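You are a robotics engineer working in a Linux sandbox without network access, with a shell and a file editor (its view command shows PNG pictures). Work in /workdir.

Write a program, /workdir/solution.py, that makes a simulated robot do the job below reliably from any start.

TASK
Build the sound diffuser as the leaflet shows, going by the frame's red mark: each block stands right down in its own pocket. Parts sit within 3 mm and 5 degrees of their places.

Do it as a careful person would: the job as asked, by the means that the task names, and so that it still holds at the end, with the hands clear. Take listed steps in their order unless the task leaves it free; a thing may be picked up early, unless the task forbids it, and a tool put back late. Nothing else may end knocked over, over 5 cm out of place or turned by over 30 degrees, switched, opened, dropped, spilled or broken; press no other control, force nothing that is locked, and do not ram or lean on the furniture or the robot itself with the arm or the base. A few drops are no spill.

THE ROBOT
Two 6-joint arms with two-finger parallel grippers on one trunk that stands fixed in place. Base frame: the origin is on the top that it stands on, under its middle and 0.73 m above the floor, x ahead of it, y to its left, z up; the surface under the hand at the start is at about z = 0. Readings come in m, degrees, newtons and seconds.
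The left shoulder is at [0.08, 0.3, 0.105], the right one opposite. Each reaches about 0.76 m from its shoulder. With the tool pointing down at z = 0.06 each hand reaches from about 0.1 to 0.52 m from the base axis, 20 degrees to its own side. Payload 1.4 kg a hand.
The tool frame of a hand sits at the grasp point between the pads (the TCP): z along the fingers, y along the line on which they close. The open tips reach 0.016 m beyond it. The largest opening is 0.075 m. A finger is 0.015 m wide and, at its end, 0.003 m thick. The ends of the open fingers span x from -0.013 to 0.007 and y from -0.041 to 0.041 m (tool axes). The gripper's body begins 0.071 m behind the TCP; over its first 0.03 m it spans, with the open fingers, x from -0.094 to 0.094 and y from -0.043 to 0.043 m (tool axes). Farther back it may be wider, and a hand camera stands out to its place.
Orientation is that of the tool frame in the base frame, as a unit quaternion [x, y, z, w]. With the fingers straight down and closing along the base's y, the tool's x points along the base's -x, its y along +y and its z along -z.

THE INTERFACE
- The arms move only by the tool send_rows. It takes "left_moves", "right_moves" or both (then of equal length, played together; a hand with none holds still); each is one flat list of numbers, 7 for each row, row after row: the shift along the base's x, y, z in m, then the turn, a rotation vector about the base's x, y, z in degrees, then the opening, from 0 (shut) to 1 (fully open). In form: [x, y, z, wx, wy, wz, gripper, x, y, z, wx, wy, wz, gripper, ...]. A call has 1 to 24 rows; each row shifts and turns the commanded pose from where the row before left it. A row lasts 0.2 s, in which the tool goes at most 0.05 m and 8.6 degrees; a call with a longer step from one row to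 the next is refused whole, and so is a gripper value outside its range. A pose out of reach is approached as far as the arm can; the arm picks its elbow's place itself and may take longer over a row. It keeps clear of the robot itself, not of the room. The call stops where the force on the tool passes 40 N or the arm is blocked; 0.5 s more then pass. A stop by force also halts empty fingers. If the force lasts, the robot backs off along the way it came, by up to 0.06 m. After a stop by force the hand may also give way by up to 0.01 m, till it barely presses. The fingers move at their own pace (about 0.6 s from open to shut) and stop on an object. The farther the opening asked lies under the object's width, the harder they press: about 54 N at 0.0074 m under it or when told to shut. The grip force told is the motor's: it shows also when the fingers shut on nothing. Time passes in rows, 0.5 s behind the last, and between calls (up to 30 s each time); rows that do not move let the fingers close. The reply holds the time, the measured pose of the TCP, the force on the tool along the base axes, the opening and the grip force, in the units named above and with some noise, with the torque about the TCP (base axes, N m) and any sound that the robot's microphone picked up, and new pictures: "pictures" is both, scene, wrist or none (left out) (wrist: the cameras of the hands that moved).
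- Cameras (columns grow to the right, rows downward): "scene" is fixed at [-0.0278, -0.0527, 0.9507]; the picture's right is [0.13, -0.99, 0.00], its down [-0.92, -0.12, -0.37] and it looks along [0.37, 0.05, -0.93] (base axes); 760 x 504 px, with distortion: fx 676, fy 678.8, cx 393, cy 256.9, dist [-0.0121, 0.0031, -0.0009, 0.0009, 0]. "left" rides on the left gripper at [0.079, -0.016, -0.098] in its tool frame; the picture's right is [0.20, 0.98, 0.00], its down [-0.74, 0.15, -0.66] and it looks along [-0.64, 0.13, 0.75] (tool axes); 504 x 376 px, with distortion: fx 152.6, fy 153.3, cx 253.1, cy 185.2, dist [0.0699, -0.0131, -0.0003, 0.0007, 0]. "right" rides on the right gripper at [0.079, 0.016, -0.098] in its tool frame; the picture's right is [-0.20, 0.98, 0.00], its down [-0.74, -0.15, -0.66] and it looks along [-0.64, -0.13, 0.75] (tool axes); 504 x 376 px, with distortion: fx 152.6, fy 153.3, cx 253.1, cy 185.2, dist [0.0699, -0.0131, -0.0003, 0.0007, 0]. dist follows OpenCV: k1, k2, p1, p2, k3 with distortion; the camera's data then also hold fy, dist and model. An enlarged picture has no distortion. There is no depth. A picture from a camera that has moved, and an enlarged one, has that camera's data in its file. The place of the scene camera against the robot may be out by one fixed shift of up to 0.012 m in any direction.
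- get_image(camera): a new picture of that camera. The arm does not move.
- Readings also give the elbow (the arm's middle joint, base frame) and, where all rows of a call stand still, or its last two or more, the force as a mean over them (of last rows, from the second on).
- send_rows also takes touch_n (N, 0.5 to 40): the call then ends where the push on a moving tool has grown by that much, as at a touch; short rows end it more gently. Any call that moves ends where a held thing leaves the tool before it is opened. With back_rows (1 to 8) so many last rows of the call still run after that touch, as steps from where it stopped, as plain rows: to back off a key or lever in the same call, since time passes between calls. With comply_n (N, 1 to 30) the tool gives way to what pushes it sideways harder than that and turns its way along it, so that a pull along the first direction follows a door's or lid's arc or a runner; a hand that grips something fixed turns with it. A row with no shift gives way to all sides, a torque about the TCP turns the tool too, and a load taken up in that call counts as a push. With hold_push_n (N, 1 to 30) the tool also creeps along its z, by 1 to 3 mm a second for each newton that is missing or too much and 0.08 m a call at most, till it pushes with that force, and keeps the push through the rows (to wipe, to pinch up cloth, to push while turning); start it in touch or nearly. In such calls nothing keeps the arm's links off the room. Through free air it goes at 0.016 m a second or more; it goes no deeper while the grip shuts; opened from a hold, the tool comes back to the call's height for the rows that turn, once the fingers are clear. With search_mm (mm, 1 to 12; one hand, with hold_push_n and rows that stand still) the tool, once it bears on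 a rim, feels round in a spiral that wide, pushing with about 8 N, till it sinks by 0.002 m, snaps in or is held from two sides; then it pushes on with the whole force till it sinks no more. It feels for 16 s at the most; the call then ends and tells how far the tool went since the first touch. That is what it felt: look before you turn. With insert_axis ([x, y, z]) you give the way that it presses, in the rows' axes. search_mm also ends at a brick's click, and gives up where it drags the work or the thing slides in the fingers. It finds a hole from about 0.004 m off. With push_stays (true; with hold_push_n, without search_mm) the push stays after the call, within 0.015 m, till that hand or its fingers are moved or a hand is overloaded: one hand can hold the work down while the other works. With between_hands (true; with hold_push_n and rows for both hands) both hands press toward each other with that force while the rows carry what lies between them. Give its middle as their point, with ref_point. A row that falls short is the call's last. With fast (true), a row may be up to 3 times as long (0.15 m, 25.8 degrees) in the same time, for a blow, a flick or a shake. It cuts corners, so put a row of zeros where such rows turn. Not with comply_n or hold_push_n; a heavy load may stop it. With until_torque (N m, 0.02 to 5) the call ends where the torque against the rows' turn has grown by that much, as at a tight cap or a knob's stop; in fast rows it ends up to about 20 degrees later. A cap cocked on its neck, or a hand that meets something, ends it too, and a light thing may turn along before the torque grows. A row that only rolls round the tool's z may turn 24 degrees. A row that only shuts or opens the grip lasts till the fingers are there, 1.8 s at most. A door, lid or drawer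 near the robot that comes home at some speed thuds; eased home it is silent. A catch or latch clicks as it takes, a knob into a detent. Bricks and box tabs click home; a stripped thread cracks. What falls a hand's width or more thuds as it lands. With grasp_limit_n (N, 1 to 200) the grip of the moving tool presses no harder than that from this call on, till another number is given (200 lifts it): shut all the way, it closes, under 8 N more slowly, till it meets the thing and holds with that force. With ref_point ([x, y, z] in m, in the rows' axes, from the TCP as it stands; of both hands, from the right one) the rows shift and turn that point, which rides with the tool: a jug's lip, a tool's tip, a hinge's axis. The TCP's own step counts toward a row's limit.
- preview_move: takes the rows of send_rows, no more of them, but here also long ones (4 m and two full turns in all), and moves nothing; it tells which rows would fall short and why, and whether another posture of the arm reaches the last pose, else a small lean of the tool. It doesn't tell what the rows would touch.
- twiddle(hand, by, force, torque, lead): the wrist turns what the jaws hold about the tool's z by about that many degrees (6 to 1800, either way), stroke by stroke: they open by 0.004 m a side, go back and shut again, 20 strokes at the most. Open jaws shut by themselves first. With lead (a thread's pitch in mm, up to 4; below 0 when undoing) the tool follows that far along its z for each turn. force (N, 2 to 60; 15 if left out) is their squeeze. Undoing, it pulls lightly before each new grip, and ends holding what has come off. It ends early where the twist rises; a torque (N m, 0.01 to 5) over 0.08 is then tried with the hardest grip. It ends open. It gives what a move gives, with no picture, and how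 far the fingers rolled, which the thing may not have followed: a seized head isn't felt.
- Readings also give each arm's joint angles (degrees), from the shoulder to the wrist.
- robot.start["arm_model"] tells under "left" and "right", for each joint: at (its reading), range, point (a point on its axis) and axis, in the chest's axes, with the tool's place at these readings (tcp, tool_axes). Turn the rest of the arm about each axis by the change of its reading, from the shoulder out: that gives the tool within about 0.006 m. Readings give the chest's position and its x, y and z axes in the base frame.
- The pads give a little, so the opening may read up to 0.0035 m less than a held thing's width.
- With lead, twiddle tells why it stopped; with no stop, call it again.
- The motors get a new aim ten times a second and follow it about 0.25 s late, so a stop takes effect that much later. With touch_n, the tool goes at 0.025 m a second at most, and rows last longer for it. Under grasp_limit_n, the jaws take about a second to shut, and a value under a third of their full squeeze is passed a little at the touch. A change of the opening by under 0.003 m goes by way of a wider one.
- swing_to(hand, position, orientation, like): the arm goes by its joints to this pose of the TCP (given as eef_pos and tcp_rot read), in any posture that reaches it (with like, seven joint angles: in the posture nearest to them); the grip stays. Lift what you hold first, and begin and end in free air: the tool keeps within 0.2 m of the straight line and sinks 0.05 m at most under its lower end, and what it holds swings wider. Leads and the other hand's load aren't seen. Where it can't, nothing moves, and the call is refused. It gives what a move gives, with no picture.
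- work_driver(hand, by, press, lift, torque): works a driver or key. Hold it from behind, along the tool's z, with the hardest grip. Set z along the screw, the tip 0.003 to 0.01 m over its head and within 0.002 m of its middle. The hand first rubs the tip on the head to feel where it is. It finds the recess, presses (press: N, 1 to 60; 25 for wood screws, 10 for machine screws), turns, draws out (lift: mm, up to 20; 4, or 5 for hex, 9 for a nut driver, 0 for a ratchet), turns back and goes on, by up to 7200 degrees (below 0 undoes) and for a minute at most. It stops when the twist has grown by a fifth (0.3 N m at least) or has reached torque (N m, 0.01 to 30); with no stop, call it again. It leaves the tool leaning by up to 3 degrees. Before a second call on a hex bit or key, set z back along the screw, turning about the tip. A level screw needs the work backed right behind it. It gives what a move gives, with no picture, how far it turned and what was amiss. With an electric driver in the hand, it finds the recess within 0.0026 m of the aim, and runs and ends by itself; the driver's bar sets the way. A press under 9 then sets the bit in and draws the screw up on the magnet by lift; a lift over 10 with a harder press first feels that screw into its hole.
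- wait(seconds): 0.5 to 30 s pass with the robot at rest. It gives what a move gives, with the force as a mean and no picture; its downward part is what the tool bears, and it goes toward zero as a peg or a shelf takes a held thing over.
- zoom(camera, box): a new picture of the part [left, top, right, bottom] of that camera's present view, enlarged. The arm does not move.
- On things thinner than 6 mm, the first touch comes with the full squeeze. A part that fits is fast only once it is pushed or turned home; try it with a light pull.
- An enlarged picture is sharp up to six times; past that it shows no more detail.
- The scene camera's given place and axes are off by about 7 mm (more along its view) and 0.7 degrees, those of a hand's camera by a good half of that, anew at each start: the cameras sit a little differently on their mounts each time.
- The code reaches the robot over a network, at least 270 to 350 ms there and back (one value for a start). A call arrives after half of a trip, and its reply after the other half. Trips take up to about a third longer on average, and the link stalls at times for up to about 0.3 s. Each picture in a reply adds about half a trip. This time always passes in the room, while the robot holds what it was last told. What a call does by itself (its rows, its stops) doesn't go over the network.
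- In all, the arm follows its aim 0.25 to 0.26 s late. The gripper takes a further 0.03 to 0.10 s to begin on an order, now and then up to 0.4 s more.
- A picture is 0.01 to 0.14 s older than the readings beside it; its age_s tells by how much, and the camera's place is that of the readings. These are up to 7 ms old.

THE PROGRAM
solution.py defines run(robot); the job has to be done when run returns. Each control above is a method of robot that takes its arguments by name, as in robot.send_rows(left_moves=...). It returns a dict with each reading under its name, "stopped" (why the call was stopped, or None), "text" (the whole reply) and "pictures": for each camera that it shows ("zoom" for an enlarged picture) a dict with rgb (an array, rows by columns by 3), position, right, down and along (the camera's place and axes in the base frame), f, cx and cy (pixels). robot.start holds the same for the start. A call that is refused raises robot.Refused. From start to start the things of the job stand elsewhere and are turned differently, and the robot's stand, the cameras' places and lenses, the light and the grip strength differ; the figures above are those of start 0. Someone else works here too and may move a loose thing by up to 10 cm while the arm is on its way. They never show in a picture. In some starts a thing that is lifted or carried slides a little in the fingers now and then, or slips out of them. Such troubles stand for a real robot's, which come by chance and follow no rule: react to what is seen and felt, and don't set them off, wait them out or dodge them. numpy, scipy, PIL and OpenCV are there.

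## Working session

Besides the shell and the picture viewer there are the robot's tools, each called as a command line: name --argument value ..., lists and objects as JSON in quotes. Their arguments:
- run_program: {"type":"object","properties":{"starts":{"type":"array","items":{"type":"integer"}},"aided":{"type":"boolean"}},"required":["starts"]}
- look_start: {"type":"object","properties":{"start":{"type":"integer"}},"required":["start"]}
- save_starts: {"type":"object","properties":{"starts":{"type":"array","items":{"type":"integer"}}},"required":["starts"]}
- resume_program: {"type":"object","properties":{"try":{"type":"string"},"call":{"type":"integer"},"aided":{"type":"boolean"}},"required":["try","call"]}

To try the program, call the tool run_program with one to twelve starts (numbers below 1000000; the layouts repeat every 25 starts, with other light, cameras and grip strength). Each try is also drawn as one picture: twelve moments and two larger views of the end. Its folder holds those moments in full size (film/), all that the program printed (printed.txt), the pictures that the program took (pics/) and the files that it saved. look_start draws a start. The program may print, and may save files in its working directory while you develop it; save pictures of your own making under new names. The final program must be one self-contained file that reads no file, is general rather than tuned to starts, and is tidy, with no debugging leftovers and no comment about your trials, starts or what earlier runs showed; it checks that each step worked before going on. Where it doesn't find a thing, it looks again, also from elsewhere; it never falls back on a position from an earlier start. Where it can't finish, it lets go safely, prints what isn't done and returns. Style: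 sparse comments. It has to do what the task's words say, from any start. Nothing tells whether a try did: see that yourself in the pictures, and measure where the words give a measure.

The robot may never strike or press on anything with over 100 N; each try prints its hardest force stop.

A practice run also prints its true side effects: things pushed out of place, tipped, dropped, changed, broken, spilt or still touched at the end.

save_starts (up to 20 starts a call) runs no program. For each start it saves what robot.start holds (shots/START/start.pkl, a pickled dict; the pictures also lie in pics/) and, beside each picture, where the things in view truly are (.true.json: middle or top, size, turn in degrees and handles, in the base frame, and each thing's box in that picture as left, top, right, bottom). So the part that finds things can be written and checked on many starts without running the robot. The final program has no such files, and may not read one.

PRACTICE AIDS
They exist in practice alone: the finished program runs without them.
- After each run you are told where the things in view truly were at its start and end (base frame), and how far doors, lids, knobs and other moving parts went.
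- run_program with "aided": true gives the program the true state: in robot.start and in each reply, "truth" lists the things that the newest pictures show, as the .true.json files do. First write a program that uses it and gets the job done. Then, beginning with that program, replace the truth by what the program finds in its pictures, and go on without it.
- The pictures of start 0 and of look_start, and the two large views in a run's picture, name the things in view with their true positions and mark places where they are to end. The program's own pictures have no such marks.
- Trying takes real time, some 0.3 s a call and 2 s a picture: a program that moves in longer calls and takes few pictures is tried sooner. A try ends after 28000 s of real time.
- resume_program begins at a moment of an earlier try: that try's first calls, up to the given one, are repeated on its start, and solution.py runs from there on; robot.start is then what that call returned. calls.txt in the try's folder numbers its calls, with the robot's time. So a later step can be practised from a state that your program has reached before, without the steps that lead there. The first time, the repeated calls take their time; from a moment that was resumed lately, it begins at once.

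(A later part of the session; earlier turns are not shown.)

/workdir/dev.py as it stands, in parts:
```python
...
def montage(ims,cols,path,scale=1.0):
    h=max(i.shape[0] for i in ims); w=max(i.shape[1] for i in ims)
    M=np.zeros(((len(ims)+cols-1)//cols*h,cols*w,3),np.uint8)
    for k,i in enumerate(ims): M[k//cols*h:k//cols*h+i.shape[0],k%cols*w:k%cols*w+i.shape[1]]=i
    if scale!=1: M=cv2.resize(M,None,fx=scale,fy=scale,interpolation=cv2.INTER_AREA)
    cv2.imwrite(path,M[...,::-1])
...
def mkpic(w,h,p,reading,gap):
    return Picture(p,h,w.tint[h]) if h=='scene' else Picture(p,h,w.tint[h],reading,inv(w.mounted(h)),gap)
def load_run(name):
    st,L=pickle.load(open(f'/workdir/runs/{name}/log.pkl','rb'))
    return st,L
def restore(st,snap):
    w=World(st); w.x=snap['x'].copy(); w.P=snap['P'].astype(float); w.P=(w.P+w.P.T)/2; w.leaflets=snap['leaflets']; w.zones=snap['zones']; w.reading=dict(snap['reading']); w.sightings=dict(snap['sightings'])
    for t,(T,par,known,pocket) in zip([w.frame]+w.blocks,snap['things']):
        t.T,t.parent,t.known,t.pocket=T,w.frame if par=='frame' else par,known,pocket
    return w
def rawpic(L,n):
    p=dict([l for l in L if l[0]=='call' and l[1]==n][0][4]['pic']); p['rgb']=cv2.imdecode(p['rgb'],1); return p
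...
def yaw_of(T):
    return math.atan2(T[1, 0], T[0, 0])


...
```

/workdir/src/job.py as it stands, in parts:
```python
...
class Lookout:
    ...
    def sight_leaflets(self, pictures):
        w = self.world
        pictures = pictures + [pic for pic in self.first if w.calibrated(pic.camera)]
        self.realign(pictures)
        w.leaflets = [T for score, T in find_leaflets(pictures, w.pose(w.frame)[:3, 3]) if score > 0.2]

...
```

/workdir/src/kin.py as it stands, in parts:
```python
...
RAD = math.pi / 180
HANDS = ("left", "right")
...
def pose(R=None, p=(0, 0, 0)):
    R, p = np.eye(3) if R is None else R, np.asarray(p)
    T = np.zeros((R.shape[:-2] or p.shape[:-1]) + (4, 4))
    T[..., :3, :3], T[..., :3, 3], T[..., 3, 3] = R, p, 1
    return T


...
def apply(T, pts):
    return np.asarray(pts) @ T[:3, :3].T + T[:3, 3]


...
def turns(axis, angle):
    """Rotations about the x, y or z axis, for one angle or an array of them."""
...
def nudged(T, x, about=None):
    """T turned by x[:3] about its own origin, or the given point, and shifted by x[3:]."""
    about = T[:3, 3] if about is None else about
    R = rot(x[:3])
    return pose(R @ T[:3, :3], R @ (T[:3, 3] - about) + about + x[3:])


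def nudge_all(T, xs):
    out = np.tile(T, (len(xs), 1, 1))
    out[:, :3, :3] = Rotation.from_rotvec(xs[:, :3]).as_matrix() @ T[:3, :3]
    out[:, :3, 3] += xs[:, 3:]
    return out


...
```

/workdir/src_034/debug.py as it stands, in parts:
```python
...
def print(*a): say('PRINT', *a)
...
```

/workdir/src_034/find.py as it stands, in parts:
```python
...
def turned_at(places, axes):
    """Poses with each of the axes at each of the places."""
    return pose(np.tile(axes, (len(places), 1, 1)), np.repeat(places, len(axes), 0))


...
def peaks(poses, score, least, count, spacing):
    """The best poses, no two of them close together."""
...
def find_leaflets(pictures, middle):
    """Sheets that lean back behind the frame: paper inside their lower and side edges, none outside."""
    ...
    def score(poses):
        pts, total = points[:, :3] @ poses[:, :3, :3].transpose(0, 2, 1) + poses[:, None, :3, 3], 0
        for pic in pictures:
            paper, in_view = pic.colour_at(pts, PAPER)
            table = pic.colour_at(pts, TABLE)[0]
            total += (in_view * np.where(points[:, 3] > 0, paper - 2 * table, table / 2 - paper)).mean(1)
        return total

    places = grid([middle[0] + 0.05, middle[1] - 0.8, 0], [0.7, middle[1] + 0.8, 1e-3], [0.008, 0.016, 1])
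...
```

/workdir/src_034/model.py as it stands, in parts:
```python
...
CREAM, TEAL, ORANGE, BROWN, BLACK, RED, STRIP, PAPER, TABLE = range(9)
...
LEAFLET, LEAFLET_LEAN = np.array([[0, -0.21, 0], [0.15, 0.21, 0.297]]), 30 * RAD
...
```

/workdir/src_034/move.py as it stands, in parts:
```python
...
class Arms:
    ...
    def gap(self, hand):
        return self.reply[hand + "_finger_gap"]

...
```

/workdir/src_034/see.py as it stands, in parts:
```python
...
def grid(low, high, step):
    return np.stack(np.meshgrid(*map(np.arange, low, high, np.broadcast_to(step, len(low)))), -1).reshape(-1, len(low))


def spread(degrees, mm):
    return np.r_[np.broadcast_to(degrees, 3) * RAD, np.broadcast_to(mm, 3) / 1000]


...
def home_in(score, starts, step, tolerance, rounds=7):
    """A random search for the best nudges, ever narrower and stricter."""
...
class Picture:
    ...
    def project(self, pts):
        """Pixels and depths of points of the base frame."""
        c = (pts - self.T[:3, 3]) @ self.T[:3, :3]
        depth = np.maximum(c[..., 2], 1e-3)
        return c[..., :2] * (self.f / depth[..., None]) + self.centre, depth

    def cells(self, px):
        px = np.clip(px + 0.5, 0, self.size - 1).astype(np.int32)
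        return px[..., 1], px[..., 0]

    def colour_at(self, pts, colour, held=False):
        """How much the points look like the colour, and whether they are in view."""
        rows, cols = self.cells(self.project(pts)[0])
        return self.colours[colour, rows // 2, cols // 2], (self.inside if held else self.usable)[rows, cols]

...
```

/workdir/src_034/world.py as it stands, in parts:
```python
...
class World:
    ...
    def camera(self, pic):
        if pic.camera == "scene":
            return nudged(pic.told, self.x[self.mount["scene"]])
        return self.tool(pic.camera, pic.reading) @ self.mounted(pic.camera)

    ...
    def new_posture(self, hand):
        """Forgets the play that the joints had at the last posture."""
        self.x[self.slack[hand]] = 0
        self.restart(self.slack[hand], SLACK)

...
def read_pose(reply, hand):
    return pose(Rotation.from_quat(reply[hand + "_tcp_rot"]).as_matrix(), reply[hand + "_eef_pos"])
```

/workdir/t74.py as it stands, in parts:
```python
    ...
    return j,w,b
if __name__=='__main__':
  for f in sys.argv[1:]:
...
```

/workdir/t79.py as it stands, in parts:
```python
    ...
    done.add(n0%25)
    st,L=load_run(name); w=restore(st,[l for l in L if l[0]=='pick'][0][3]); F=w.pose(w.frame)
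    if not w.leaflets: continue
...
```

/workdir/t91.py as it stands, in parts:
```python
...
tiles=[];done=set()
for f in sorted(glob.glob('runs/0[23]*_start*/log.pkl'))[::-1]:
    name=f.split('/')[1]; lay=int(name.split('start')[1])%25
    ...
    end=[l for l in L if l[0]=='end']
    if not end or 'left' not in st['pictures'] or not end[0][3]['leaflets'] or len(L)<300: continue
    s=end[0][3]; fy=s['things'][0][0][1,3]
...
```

```bash
cd /workdir && cat > t92.py <<'EOF'
exec(open('dev.py').read())
def survey_pics(name):
    st,L=load_run(name)
    nb=[l for l in L if l[0]=='bare'][0][1]
    looks=[l for l in L if l[0]=='look' and l[1]<=nb]
    w=restore(st,[l for l in L if l[0]=='look' and l[1]>nb][0][3])
    pics=[]
    for l in looks:
        P=mkpic(w,l[2],rawpic(L,l[1]),l[3]['reading'][l[2]],l[4]); w.new_posture(l[2]); P.T=w.camera(P); P.n=l[1]; pics.append(P)
    for h in HANDS:
        P=mkpic(w,h,st['pictures'][h],read_pose(st,h),st[h+'_finger_gap']); P.T=w.camera(P); P.n=0; pics.append(P)
    return w,pics
def front(pics,x,k=PAPER):
    ys,zs=np.meshgrid(np.arange(.85,-.65,-.002),np.arange(.3,-.06,-.002))
    T=pose(turns(Y,LEAFLET_LEAN),[x,0,0])
    pts=apply(T,np.stack([np.minimum(zs,0)*.9,ys,np.maximum(zs,zs/2)],-1).reshape(-1,3)); out=[]
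    for P in pics:
        px,d=P.project(pts); c=P.cells(px); ok=P.usable[c]
        if ok.mean()<.05: continue
        a=(P.rgb[c]*ok[:,None]).reshape(*ys.shape,3).astype('u1')
        b=np.stack([P.colour_at(pts,TABLE)[0],P.colour_at(pts,PAPER)[0],P.colour_at(pts,PAPER)[0]],-1)*255*ok[:,None]
        a=np.ascontiguousarray(a); cv2.putText(a,str(P.n),(2,16),0,.6,(0,255,0),2)
        out+=[a,b.reshape(a.shape).astype('u1')]
    return out
if __name__=='__main__':
    w,pics=survey_pics(sys.argv[1])
    print([(round(s,2),T[:3,3],round(yaw_of(T)/RAD,1)) for s,T in find_leaflets(pics,w.pose(w.frame)[:3,3])])
    print([(T[:3,3],round(yaw_of(T)/RAD,1)) for T in w.leaflets])
    montage(front(pics,w.leaflets[0][0,3]),2,'m.png',.9)
EOF
python3 t92.py 034_start500065
```

```text
[(np.float32(1.43), array([0.535, 0.175, 0.   ]), -2.5), (np.float32(0.41), array([0.478, 0.622, 0.   ]), -0.9), (np.float32(0.09), array([ 0.483, -0.744,  0.   ]), -2.3)]
[(array([0.534, 0.173, 0.   ]), -2.0), (array([0.48 , 0.615, 0.   ]), -0.1)]
```

View /workdir/m.png

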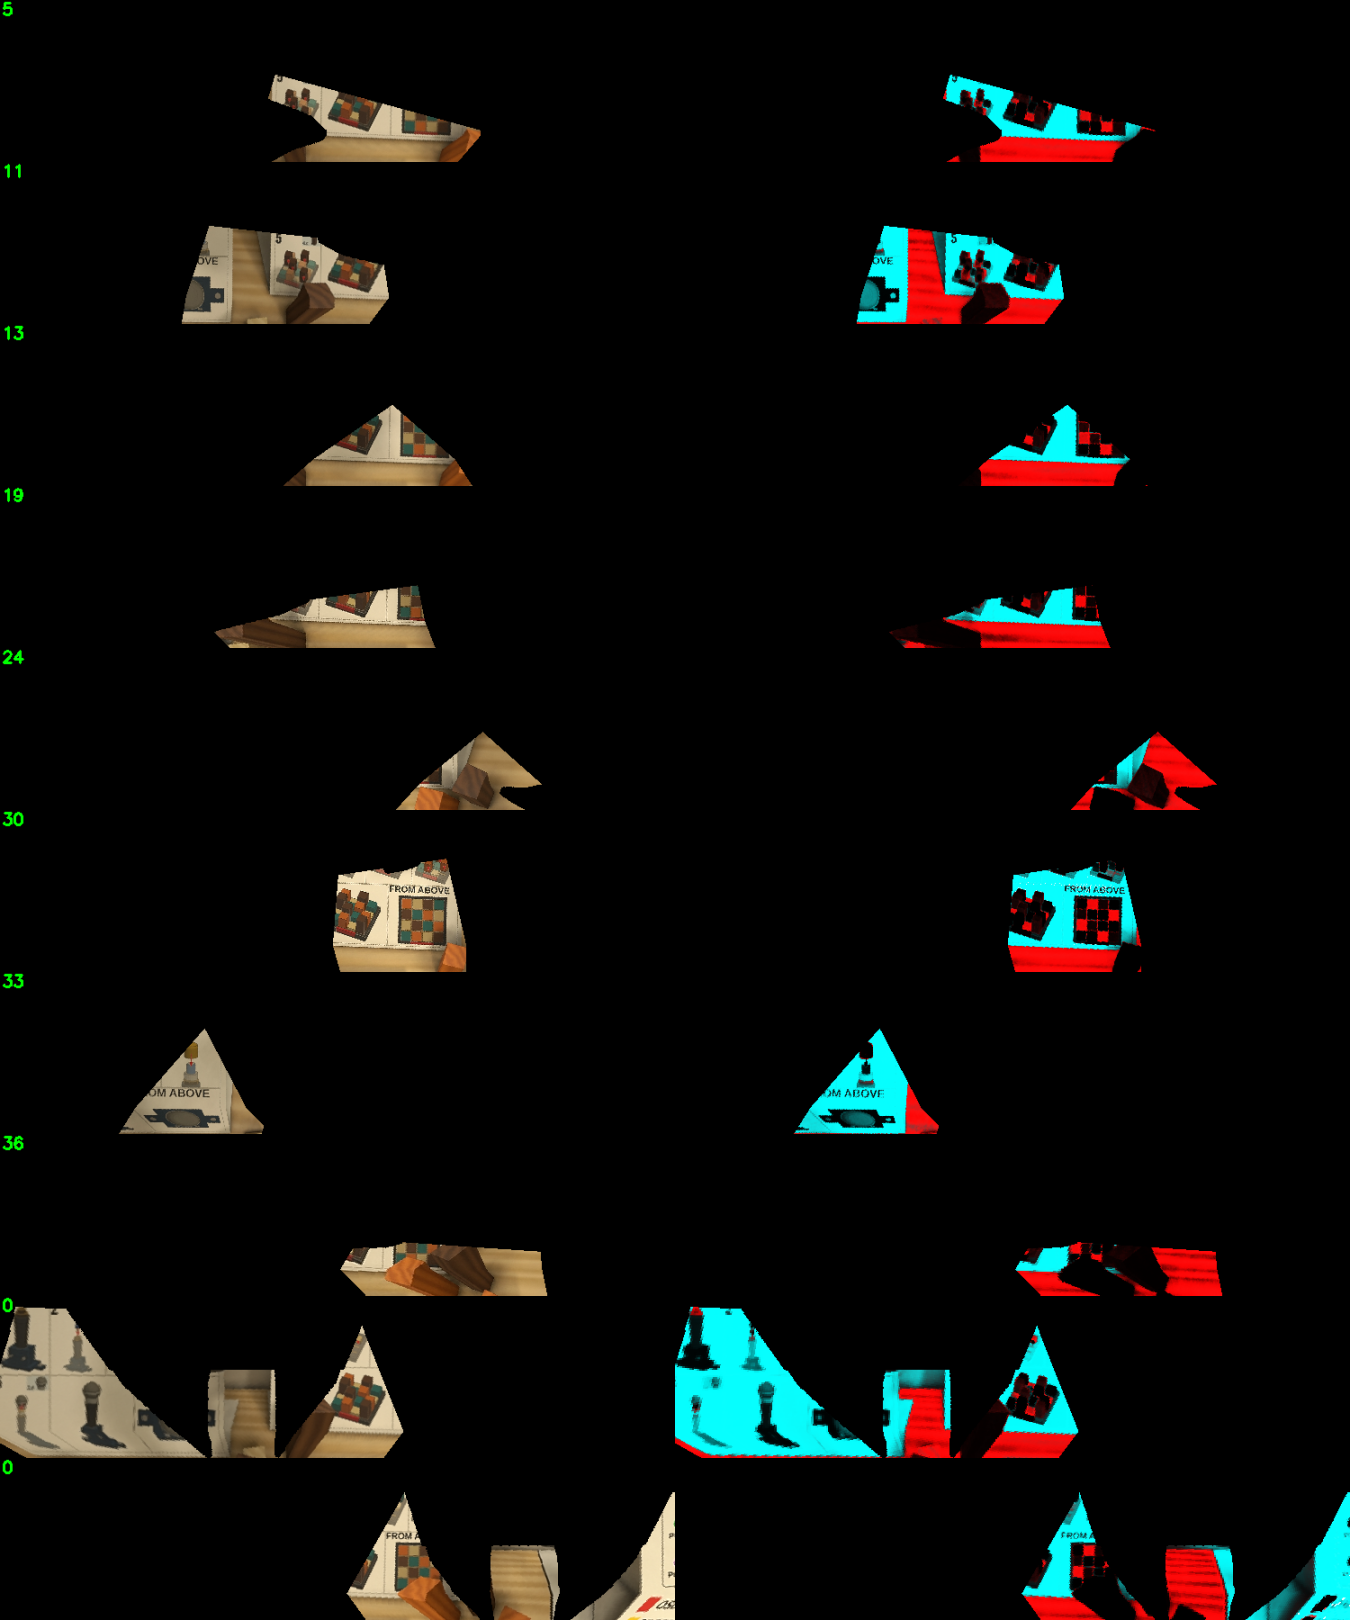

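```bash
cd /workdir && cat > t93.py <<'EOF'
__name__='x'
exec(open('t92.py').read())
lower, sides = grid([-0.19], [0.2], 0.038)[:, 0], grid([0.02], [0.2], 0.035)[:, 0]
points = []
for sign, d in ((1, 0.004), (1, 0.012), (1, 0.03), (-1, -0.004), (-1, -0.012), (-1, -0.03)):
    points += [(min(d, 0) * 0.9, y, max(d, d / 2), sign) for y in lower]
    points += [(0, side * (0.21 - d), z, sign) for z in sides for side in (1, -1)]
points = np.array(points)
def fl(pictures, middle, soft):
    def score(poses):
        pts, total, views = points[:, :3] @ poses[:, :3, :3].transpose(0, 2, 1) + poses[:, None, :3, 3], 0, soft
        for pic in pictures:
            paper, in_view = pic.colour_at(pts, PAPER)
            table = pic.colour_at(pts, TABLE)[0]
            total += in_view * np.where(points[:, 3] > 0, paper - 2 * table, table / 2 - paper)
            views += in_view
        return (total / views).mean(1)
    places = grid([middle[0] + 0.05, middle[1] - 0.8, 0], [0.7, middle[1] + 0.8, 1e-3], [0.008, 0.016, 1])
    poses = turned_at(places, turns(Y, np.array([LEAFLET_LEAN])))
    step, found = spread([0, 0, 1.5], [5, 10, 0]), []
    s=score(poses)
    for T in peaks(poses, s, 0.01, 4, 0.42):
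        T = nudged(T, home_in(lambda xs, _: score(nudge_all(T, xs)), np.zeros((8, 6)), step, 0))
        found.append((score(T[None])[0], T))
    d=np.abs(poses[:,1,3]-found[0][1][1,3])
    return found, s[(d>.05)&(d<.25)].max()/s.max()
names=[f.split('/')[1] for f in sorted(glob.glob('runs/0[23]*_start*/log.pkl'))]
names=sorted(names,key=lambda n:(int(n.split('start')[1])%25,n))[int(sys.argv[1])::2]
for name in names:
    try: w,pics=survey_pics(name)
    except Exception as e: continue
    m=w.pose(w.frame)[:3,3]
    def show(f): return ' '.join(f"{s:.2f}@{(T[0,3]-m[0])*1e3:.0f},{(T[1,3]-m[1])*1e3:.0f},{yaw_of(T)/RAD:.0f}" for s,T in f)
    f,r=fl(pics,m,0.5)
    print(f"{int(name.split('start')[1])%25:2d}",name[:3],'|',show([(0,T) for T in w.leaflets]).replace('0.00@',''),'|',show(f),f'r{r:.2f}',flush=True)
EOF
(python3 t93.py 0 > a.txt &  python3 t93.py 1 > b.txt; wait); sort -n a.txt b.txt
```

```text
 1 034 | 233,-96,0 178,510,1 | 0.37@181,511,1 0.25@235,-92,0 0.08@210,-783,1 r0.35
11 034 | 194,14,0 128,541,0 | 0.35@195,17,0 0.36@131,535,1 0.06@118,-574,-1 r0.47
12 034 | 209,1,-0 176,531,-0 | 0.34@179,526,-1 0.33@210,2,-1 0.06@178,-770,3 0.04@453,-392,1 r0.50
15 034 | 187,128,-2 133,570,-0 | 0.38@131,501,-1 0.27@183,-3,-3 0.07@129,-775,0 r0.49
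16 034 | 218,-2,0 148,514,0 | 0.34@152,513,1 0.30@217,0,0 0.07@156,-787,-0 0.03@395,-435,-2 r0.23
17 034 | 201,-5,-0 141,520,0 | 0.36@148,514,-1 0.39@202,-6,-1 0.07@48,-647,2 r0.26
17 034 | 202,-2,-0 143,515,1 | 0.36@204,-4,-1 0.35@149,514,-1 0.07@113,-744,-0 r0.51
18 034 | 221,29,-1 152,514,2 | 0.39@222,31,-2 0.27@159,527,1 0.08@88,-827,-0 r0.42
18 034 | 222,30,-1 153,522,1 | 0.37@222,35,-1 0.32@161,523,1 0.05@93,-801,-0 r0.36
22 034 | 169,-22,-1 117,505,-0 | 0.34@168,-25,-1 0.34@117,503,-1 0.07@34,-609,-1 r0.49
23 034 | 181,37,2 138,511,-2 | 0.27@141,515,-2 0.35@182,37,2 0.10@304,-589,-1 r0.39
24 034 | 176,-84,-0 136,527,1 | 0.38@138,525,-0 0.34@177,-88,0 0.07@136,-767,-0 r0.38
```

```bash
cd /workdir && python3 - <<'EOF'
s=open('t92.py').read()
s=s.replace("nb=[l for l in L if l[0]=='bare'][0][1]","nb=[l for l in L if l[0]=='pick'][0][1]")
s=s.replace("looks=[l for l in L if l[0]=='look' and l[1]<=nb]","looks=[l for l in L if l[0]=='look' and l[1]<=nb and len(l[3]['zones'])==2 and l[3]['zones'][0][1][1,1]==1]; assert len(looks)>5")
s=s.replace("w=restore(st,[l for l in L if l[0]=='look' and l[1]>nb][0][3])","w=restore(st,[l for l in L if l[0]=='pick'][0][3])")
open('t92.py','w').write(s)
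s=open('t93.py').read()
s=s.replace("f,r=fl(pics,m,0.5)","f,r=fl(pics,m,0.5); g,r2=fl(pics[:-4]+pics[-2:],m,0.5)").replace("f'r{r:.2f}',","f'r{r:.2f} |',show(g[:3]),")
open('t93.py','w').write(s)
EOF
(python3 t93.py 0 > a.txt &  python3 t93.py 1 > b.txt; wait); sort -n a.txt b.txt | sed 's/0\.\([0-9][0-9]\)@/\1@/g'
```

```text
 0 020 | 246,17,-0 180,512,1 | 36@182,515,0 30@246,15,-1 09@263,-804,4 r0.42 | 36@182,515,0 28@246,16,-1 09@252,-792,4
 0 022 | 247,18,-1 183,518,1 | 36@184,517,0 38@245,16,-1 06@205,-774,-2 r0.35 | 32@245,16,-1 30@184,512,1 06@209,-777,-3
 0 024 | 247,14,-2 186,512,-0 | 35@185,511,1 31@248,14,-2 09@273,-718,-1 r0.33 | 33@186,513,0 30@248,14,-2 09@273,-718,-1
 0 026 | 245,13,-1 186,511,-0 | 39@247,14,-1 32@188,514,1 08@249,-795,3 r0.48 | 32@247,16,-0 29@188,512,1 06@241,-797,1
 0 027 | 246,13,0 183,517,-0 | 36@183,515,0 30@247,15,0 07@214,-776,-1 r0.45 | 30@246,15,-1 32@183,514,0 08@214,-776,-1
 1 022 | 235,-89,1 178,516,1 | 38@179,516,1 27@235,-91,1 08@203,-789,-0 r0.28 | 32@179,517,1 25@235,-91,1 08@203,-790,-1
 1 025 | 234,-94,1 177,513,1 | 36@181,513,-1 27@234,-94,0 10@207,-792,0 r0.29 | 32@180,515,1 24@236,-94,-0 10@207,-792,0
 1 034 | 233,-96,0 178,510,1 | 37@181,511,1 27@235,-92,1 08@209,-787,0 r0.34 | 33@181,515,1 25@235,-94,1 08@210,-783,1
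 2 020 | 209,54,-2 156,518,1 | 32@159,517,0 32@210,53,-2 07@178,-752,0 r0.61 | 32@159,517,0 31@211,53,-2 07@175,-749,1
 2 022 | 209,54,-1 157,524,1 | 34@211,55,-1 34@157,524,1 09@58,-607,1 r0.51 | 30@158,521,0 32@210,55,-1 09@56,-605,1
 2 024 | 210,51,-1 158,518,-0 62,-614,-7 | 37@209,51,-1 35@158,517,0 09@71,-611,-2 r0.47 | 37@210,51,-1 33@158,514,1 09@44,-611,-3
 2 026 | 210,52,-1 158,514,0 | 35@210,52,-1 33@159,521,1 07@177,-752,0 r0.46 | 32@210,54,-1 31@158,513,0 07@178,-752,0
 2 027 | 210,53,-2 161,519,-0 | 36@163,521,-1 38@211,53,-3 08@44,-591,-1 r0.65 | 34@163,521,-1 30@211,52,-2 08@43,-590,-1
 3 022 | 147,-8,0 97,523,-1 | 38@98,521,-1 34@148,-7,0 08@106,-769,-3 r0.58 | 36@99,524,-1 31@148,-5,0 08@104,-765,-2
 3 023 | 149,-4,0 94,521,0 | 35@96,520,-0 34@151,-7,0 09@105,-762,-1 r0.52 | 32@95,523,-0 33@151,-7,0 09@105,-763,-0
 3 024 | 148,-5,-0 101,519,-0 | 37@149,-6,0 32@100,520,-1 08@130,-782,0 r0.50 | 33@100,519,-1 30@149,-8,0 08@131,-782,0
 3 026 | 148,-1,-0 95,522,0 | 36@98,520,-1 36@150,-5,0 07@146,-799,-1 r0.53 | 35@98,520,-1 33@149,-6,0 07@146,-799,-1
 3 027 | 148,-4,1 94,518,-0 | 34@96,519,-1 35@148,-7,0 08@147,-799,-0 r0.62 | 29@96,519,-1 33@149,-7,0 07@146,-799,0
 4 021 | 202,-15,-1 130,518,2 | 34@203,-17,-1 29@134,523,0 07@151,-777,0 r0.25 | 32@204,-18,-1 27@135,534,1 07@150,-777,0
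 4 023 | 203,-13,-1 133,523,2 45,-602,8 | 35@204,-16,-1 32@137,518,1 09@68,-605,3 r0.33 | 35@204,-17,-1 31@135,517,0 08@67,-601,4
 4 025 | 204,-12,-1 135,524,-0 | 39@203,-16,-0 34@135,521,0 07@126,-591,-1 r0.24 | 36@203,-15,-0 33@135,521,0 07@130,-591,0
 5 021 | 206,-11,-1 145,517,0 | 33@146,522,0 29@207,-14,-1 07@182,-797,-0 r0.66 | 33@147,521,-1 28@207,-13,-1 07@180,-795,-0
 5 025 | 207,-14,-0 144,511,-1 | 34@207,-13,-1 35@142,512,-0 07@183,-795,0 r0.29 | 33@142,512,-0 32@207,-13,-1 07@182,-794,0
 6 022 | 179,45,3 127,531,-1 | 31@126,528,-0 36@180,51,2 06@191,-595,-2 r0.71 | 26@127,518,-0 35@180,53,3 06@190,-595,-2
 6 025 | 178,50,2 119,528,0 | 36@124,527,-0 42@179,51,3 08@138,-752,-0 r0.53 | 34@122,529,-1 36@179,52,3 08@137,-752,-0
 7 021 | 183,13,-1 127,523,-1 | 34@183,17,-1 25@126,525,-1 07@187,-800,-1 r0.48 | 29@183,18,-1 25@126,524,-1 07@186,-799,-1
 7 023 | 183,17,-1 123,524,-0 | 32@183,19,-1 33@126,523,-0 07@193,-597,-3 r0.58 | 31@184,18,-1 27@125,524,-0 07@185,-589,-2
 7 024 | 184,16,-1 123,526,-0 | 36@185,19,-1 34@126,534,-0 06@151,-770,-2 r0.46 | 33@184,19,-1 33@125,527,1 06@150,-769,-2
 7 026 | 183,13,-1 125,517,-0 | 33@184,14,-1 31@125,519,-0 06@195,-809,-1 r0.49 | 29@183,17,-1 26@125,516,-0 06@174,-785,0
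 7 027 | 183,12,-1 124,519,-0 | 38@184,12,-1 33@126,520,-0 08@190,-591,-3 r0.55 | 31@184,15,-1 24@126,517,0 08@189,-591,-3
 8 021 | 205,13,-1 140,514,0 | 32@143,506,-0 33@206,13,-1 08@141,-785,0 r0.36 | 28@142,519,1 29@206,8,-1 08@145,-792,-0
 8 025 | 206,10,-0 138,510,0 | 35@139,510,-1 36@206,11,-1 07@119,-759,0 r0.27 | 30@140,512,1 34@206,11,-1 07@118,-759,-0
 9 020 | 161,-58,2 101,524,2 | 37@162,-57,1 24@105,518,0 06@163,-786,0 r0.22 | 24@105,517,0 28@161,-54,0 06@164,-786,0
 9 022 | 160,-55,0 104,526,0 | 34@162,-55,1 27@110,528,1 06@178,-804,-1 r0.30 | 35@161,-55,1 20@109,528,1 06@174,-799,-1
 9 023 | 161,-54,1 106,520,-0 | 31@104,523,0 28@161,-53,1 07@135,-767,-0 r0.35 | 25@105,515,0 25@162,-56,1 07@135,-766,-0
 9 025 | 162,-52,1 105,522,-0 | 32@103,524,0 31@161,-58,1 06@182,-800,1 r0.42 | 28@104,521,1 29@162,-58,1 06@178,-803,-1
10 020 | 211,4,-1 149,521,0 | 33@154,525,1 26@212,0,-1 09@51,-600,8 r0.28 | 33@154,525,1 23@211,3,-0 06@151,-751,0
10 022 | 211,-0,0 150,518,1 | 36@151,520,0 28@212,0,1 07@39,-634,-4 r0.42 | 34@152,519,1 23@213,-2,0 07@66,-644,2
10 025 | 212,-3,-0 147,518,0 | 38@151,519,1 28@212,-3,-0 08@55,-609,-2 r0.38 | 33@151,518,0 25@213,-3,-0 09@43,-610,0
11 022 | 195,16,-0 131,536,1 | 35@194,16,0 33@133,533,0 06@148,-757,3 r0.45 | 33@194,18,0 28@134,547,1 06@153,-760,3
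11 023 | 194,15,0 131,536,0 | 39@195,15,-0 33@134,534,-0 06@112,-727,-1 r0.39 | 33@195,17,-0 28@133,550,0 06@112,-727,-1
11 024 | 194,15,-0 128,538,1 | 33@195,17,0 35@129,538,1 07@154,-766,0 r0.46 | 33@194,18,0 34@128,540,2 07@153,-767,0
11 024 | 194,16,0 131,533,1 | 33@194,17,0 32@132,534,0 07@138,-757,-1 r0.59 | 32@194,17,0 29@132,547,0 07@138,-757,-1
11 027 | 195,16,-0 131,541,1 | 35@195,17,-0 33@135,540,-0 06@68,-582,3 r0.45 | 32@196,17,-1 26@135,551,1 07@55,-571,1
11 027 | 195,17,-0 133,539,0 | 34@196,17,-0 33@132,537,1 10@37,-598,-4 r0.44 | 35@196,15,-0 26@132,532,-0 11@51,-596,-6
11 034 | 194,14,0 128,541,0 | 34@194,16,0 35@129,539,1 06@119,-574,-0 r0.48 | 33@195,17,0 29@130,539,1 06@118,-573,-0
12 020 | 208,1,-1 178,528,-1 | 37@210,1,-0 31@181,529,-1 05@445,-378,3 04@95,-583,0 r0.24 | 30@209,-1,-1 30@181,529,-1 06@445,-378,3
12 022 | 209,-3,-0 177,522,-0 | 37@210,-0,-0 35@177,526,-1 06@168,-767,-1 06@456,-382,5 r0.21 | 37@210,2,-1 31@177,526,-1 06@164,-766,-2
12 024 | 209,2,-1 177,528,-1 | 36@179,528,-1 35@208,1,-1 06@448,-419,3 06@152,-757,-1 r0.48 | 36@209,0,-1 32@178,529,-1 06@448,-417,3
12 026 | 209,-1,-0 177,526,-1 | 39@209,0,-1 34@180,525,-1 06@174,-769,1 06@449,-349,3 r0.21 | 37@209,0,-1 33@181,525,-1 06@169,-764,1
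12 034 | 209,1,-0 176,531,-0 | 34@178,527,-1 33@209,2,-1 06@165,-765,-0 04@454,-391,2 r0.50 | 34@208,-0,-1 31@177,526,-0 07@171,-763,2
13 020 | 219,-8,-1 156,502,-1 | 33@221,-7,-1 33@158,505,-1 09@192,-801,1 r0.74 | 33@157,505,-1 27@220,-2,-1 09@189,-800,-0
13 021 | 218,-8,-1 154,489,-1 | 31@155,493,-1 30@219,-7,-1 07@60,-618,3 r0.57 | 31@156,495,-1 27@218,-2,0 07@57,-617,3
13 021 | 219,-4,0 156,494,-1 | 31@218,-3,0 25@153,501,-1 07@159,-786,-6 r0.49 | 30@219,-3,1 25@155,494,-1 07@146,-767,-3
13 025 | 218,-5,-1 155,499,-1 | 38@221,-5,-0 32@157,499,-1 08@169,-789,-1 r0.53 | 33@157,504,-1 29@219,-5,-1 08@168,-789,-1
14 022 | 178,-14,0 117,504,-0 | 34@179,-17,0 34@116,504,0 08@127,-776,1 r0.42 | 29@179,-16,1 33@115,507,0 08@127,-776,1
14 023 | 178,-15,-0 116,502,1 | 38@180,-17,-0 36@117,506,0 07@118,-780,-3 r0.45 | 34@180,-17,-0 31@116,507,0 07@118,-780,-3
14 024 | 180,-11,-0 114,503,1 | 35@117,505,1 30@179,-16,-0 08@123,-782,-1 r0.31 | 32@117,505,2 28@180,-17,-0 08@129,-781,0
14 027 | 179,-16,-0 118,505,-0 | 39@180,-17,-0 33@118,506,-1 07@134,-782,2 r0.38 | 33@180,-18,0 32@117,504,-1 08@126,-781,-0
15 020 | 182,-2,-3 127,501,1 | 33@129,502,1 27@182,-5,-3 06@138,-780,0 r0.50 | 33@128,501,1 27@183,-2,-2 06@138,-780,0
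15 025 | 188,127,-3 127,579,1 | 34@132,501,0 25@184,-5,-3 07@145,-782,3 r0.43 | 32@133,508,0 25@183,-5,-3 06@138,-783,1
15 034 | 187,128,-2 133,570,-0 | 38@130,500,-1 28@183,-4,-3 07@127,-775,-0 r0.49 | 36@131,503,-1 26@183,-3,-2 07@139,-774,3
16 020 | 218,-0,0 149,514,0 | 34@150,513,-0 28@220,1,0 07@162,-783,2 03@378,-413,-2 r0.24 | 30@151,527,-0 21@219,-3,0 06@153,-785,-0
16 025 | 217,5,-0 148,514,1 | 30@217,1,0 35@149,516,1 06@161,-794,-2 r0.46 | 34@147,515,2 27@218,1,-0 06@159,-783,1
16 034 | 218,-2,0 148,514,0 | 34@151,518,-0 30@218,0,-0 07@156,-788,-0 03@396,-434,-2 r0.23 | 28@153,528,1 26@217,0,-0 07@156,-788,-0
17 020 | 203,-6,-1 143,514,0 | 31@143,526,0 29@204,-3,-1 06@44,-595,-3 r0.33 | 31@142,518,1 29@203,-5,-1 06@47,-596,-2
17 021 | 202,-4,-0 142,515,-0 | 33@146,513,-1 33@203,-5,-1 06@54,-596,-3 r0.28 | 29@146,537,-1 27@202,-5,-1 06@55,-595,-3
17 023 | 202,-3,-0 143,518,-0 | 35@145,515,-1 31@202,-5,-1 07@130,-781,-3 03@362,-416,-3 r0.30 | 30@146,520,-1 28@203,-5,-0 07@137,-781,-1
17 025 | 203,-7,-0 143,515,0 | 37@146,516,1 35@203,-5,-1 07@344,-382,-2 06@148,-782,2 r0.26 | 35@203,-5,-1 26@146,521,0 07@344,-383,-1
17 026 | 203,-6,-0 143,516,-0 | 36@145,515,-0 35@203,-6,-0 07@144,-783,1 r0.27 | 33@144,519,0 32@204,-5,-1 07@144,-783,1
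17 034 | 201,-5,-0 141,520,0 | 36@148,515,-1 39@203,-6,-0 07@48,-647,2 r0.26 | 38@203,-5,-1 33@148,514,-1 07@50,-649,1
17 034 | 202,-2,-0 143,515,1 | 36@203,-4,-1 35@148,514,-0 08@116,-593,-0 r0.52 | 34@203,-4,-1 30@150,518,-0 08@116,-593,-0
18 021 | 223,30,-2 158,517,-0 | 26@166,519,3 26@222,31,-2 07@84,-803,0 02@388,-500,-1 r0.66 | 26@166,519,3 26@223,30,-2 08@76,-802,3
18 025 | 220,31,-1 | 30@221,29,-2 25@164,518,2 07@78,-798,1 r0.53 | 25@164,518,2 27@221,31,-1 07@77,-798,1
18 034 | 221,29,-1 152,514,2 | 39@221,31,-2 27@159,527,1 08@89,-828,-1 r0.41 | 34@222,30,-2 24@159,529,1 07@86,-826,-2
18 034 | 222,30,-1 153,522,1 | 36@221,35,-1 32@161,523,2 05@91,-800,0 r0.36 | 37@221,35,-1 30@162,521,3 05@83,-790,3
19 020 | 154,-30,-2 107,501,-1 | 36@155,-31,-2 24@101,501,-0 08@145,-607,2 r0.21 | 28@155,-30,-2 24@102,501,-1 07@162,-604,-3
19 024 | 154,-33,-2 104,506,-1 | 32@104,508,-1 27@154,-34,-2 r0.56 | 31@105,510,-0 25@154,-34,-2
19 026 | 154,-33,-2 103,505,-1 | 35@155,-33,-2 32@102,505,-0 08@152,-801,0 r0.22 | 33@155,-33,-2 30@102,504,1 08@152,-801,0
19 027 | 154,-32,-1 100,507,0 | 32@156,-30,-2 33@102,507,0 08@114,-767,0 r0.29 | 30@156,-30,-1 31@101,499,-0 08@114,-768,0
20 021 | 230,-11,1 | 32@229,-11,0 21@172,516,2 04@201,-591,-3 r0.52 | 32@229,-11,0 21@171,515,2 03@50,-656,-2
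20 026 | 232,-9,-0 270,513,-1 | 27@231,-8,0 26@171,516,3 07@95,-811,-2 01@315,-433,1 r0.45 | 28@231,-8,0 22@172,518,4 07@90,-797,-1
21 021 | 208,-15,-1 154,507,1 | 28@209,-17,-1 27@154,535,-0 08@151,-795,0 r0.47 | 29@157,537,-0 23@209,-19,-0 08@151,-797,-0
21 022 | 206,-18,-1 145,504,0 | 41@147,506,0 33@208,-17,-1 06@49,-667,-1 r0.32 | 39@147,506,0 30@208,-16,-1 06@51,-665,-1
21 023 | 207,-17,-0 149,500,-0 | 39@151,504,-1 29@207,-18,-1 07@116,-761,-1 r0.31 | 36@153,504,-0 23@208,-18,-0 07@119,-753,2
21 023 | 209,-16,-0 147,505,0 | 33@210,-17,-1 36@150,505,0 07@127,-762,0 r0.49 | 36@150,506,-0 30@210,-17,-1 07@129,-764,1
21 024 | 207,-18,0 144,500,1 | 33@208,-17,-0 32@146,503,0 05@68,-604,-2 r0.43 | 32@148,505,1 29@208,-20,0 05@65,-605,-3
21 026 | 208,-15,-1 147,499,0 | 38@209,-16,-1 35@150,502,-1 06@51,-666,-1 r0.33 | 31@209,-17,-1 35@152,501,-0 06@54,-665,0
21 027 | 207,-17,-1 148,503,0 | 39@151,501,0 32@208,-19,-1 06@144,-793,-1 r0.35 | 33@149,505,0 31@208,-18,-1 07@139,-796,-3
22 022 | 168,-24,-1 114,503,1 | 38@114,501,1 36@168,-25,-1 08@133,-792,1 r0.31 | 36@114,502,1 31@168,-26,-1 08@134,-792,1
22 023 | 168,-24,-2 111,501,1 | 35@115,502,-0 37@168,-25,-1 07@133,-806,-1 r0.40 | 33@115,502,0 35@168,-25,-1 07@136,-805,-0
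22 023 | 168,-25,-1 118,500,-0 | 38@168,-23,-1 37@117,505,0 05@212,-681,0 r0.54 | 36@169,-24,-1 35@118,501,0 05@205,-682,-2
22 024 | 168,-24,-1 116,502,-0 | 36@117,502,-1 35@169,-25,-2 06@89,-752,-0 r0.37 | 34@116,504,0 27@169,-25,-2 06@89,-753,-1
22 026 | 167,-23,-2 114,499,0 | 37@169,-25,-1 37@118,503,-1 07@116,-786,-1 r0.63 | 36@118,504,-1 32@169,-26,-1 07@116,-786,-1
22 027 | 167,-25,-1 115,501,-1 | 37@117,502,-1 32@167,-25,-1 07@125,-788,2 r0.46 | 36@117,501,-1 31@168,-26,-1 07@120,-792,-1
22 027 | 168,-24,-1 119,501,-1 | 36@115,501,1 35@167,-24,-1 07@131,-792,2 r0.43 | 35@166,-23,-1 32@117,497,0 07@130,-791,2
22 034 | 169,-22,-1 117,505,-0 | 34@169,-25,-1 34@117,504,-1 07@35,-608,2 r0.49 | 33@119,504,-0 32@169,-25,-2 07@37,-608,1
23 021 | 180,35,2 | 34@145,499,-2 34@181,33,2 11@312,-599,-1 r0.29 | 34@145,498,-2 34@181,34,2 11@313,-597,-0
23 026 | 181,35,2 135,506,-1 | 28@138,510,-2 38@181,35,3 10@305,-593,-1 r0.51 | 25@138,509,-3 37@181,35,3 10@306,-592,-1
23 034 | 181,37,2 138,511,-2 | 27@141,515,-2 35@181,37,2 10@305,-591,-1 r0.39 | 25@140,487,-2 32@181,37,2 10@303,-590,-1
24 021 | 176,-85,1 134,528,0 | 31@137,524,-1 36@178,-85,1 06@155,-793,-1 r0.42 | 36@177,-85,1 28@136,536,1 06@158,-794,-0
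24 023 | 176,-82,1 133,525,1 | 40@134,525,0 34@177,-83,1 05@120,-731,1 r0.37 | 36@134,526,0 33@177,-84,1 05@120,-732,1
24 024 | 177,-84,1 133,524,1 47,-601,-2 | 37@136,525,1 33@177,-85,1 08@39,-605,-3 r0.41 | 33@176,-83,1 31@134,526,0 09@63,-597,6
24 026 | 176,-83,1 134,525,1 | 39@135,525,0 34@178,-87,1 07@60,-586,1 r0.34 | 36@135,528,0 32@177,-85,0 07@71,-587,1
24 034 | 176,-84,-0 136,527,1 | 39@138,527,-0 34@177,-88,0 07@138,-770,-1 r0.38 | 31@138,526,-0 32@177,-85,-0 07@136,-765,-0
```

```bash
cd /workdir && python3 - <<'EOF'
p='src/find.py'
s=open(p).read()
old='''        pts, total = points[:, :3] @ poses[:, :3, :3].transpose(0, 2, 1) + poses[:, None, :3, 3], 0
        for pic in pictures:
            paper, in_view = pic.colour_at(pts, PAPER)
            table = pic.colour_at(pts, TABLE)[0]
            total += (in_view * np.where(points[:, 3] > 0, paper - 2 * table, table / 2 - paper)).mean(1)
        return total
'''
new='''        pts, total, views = points[:, :3] @ poses[:, :3, :3].transpose(0, 2, 1) + poses[:, None, :3, 3], 0, 0.5
        for pic in pictures:
            paper, in_view = pic.colour_at(pts, PAPER)
            table = pic.colour_at(pts, TABLE)[0]
            total += in_view * np.where(points[:, 3] > 0, paper - 2 * table, table / 2 - paper)
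            views += in_view
        return (total / views).mean(1)
'''
assert old in s
open(p,'w').write(s.replace(old,new))
p='src/job.py'
s=open(p).read()
old="w.pose(w.frame)[:3, 3]) if score > 0.2]"
assert old in s
open(p,'w').write(s.replace(old,"w.pose(w.frame)[:3, 3]) if score > 0.14]"))
EOF
python3 t92.py 034_start500065; ./build.sh; cat tro.sh
```

```text
[(np.float64(0.38), array([0.477, 0.545, 0.   ]), -0.7), (np.float64(0.28), array([0.529, 0.042, 0.   ]), -2.5), (np.float64(0.06), array([ 0.483, -0.744,  0.   ]), -2.3)]
[(array([0.534, 0.173, 0.   ]), -2.0), (array([0.48 , 0.615, 0.   ]), -0.1)]
2169 solution.py
#!/bin/bash
for d in runs/$1_start*; do echo "== $d: $(grep -c '^PICK' $d/log.txt) picks, $(grep -c "'touch_n': 8" $d/log.txt) descents; $(grep '^PRINT' $d/log.txt | cut -c7-90 | sed 's/row [0-9]* ([a-z]* hand)//; s/the block //' | sort | uniq -c | sort -rn | awk '{$1=$1};1' | tr '\n' ';')"; done
```

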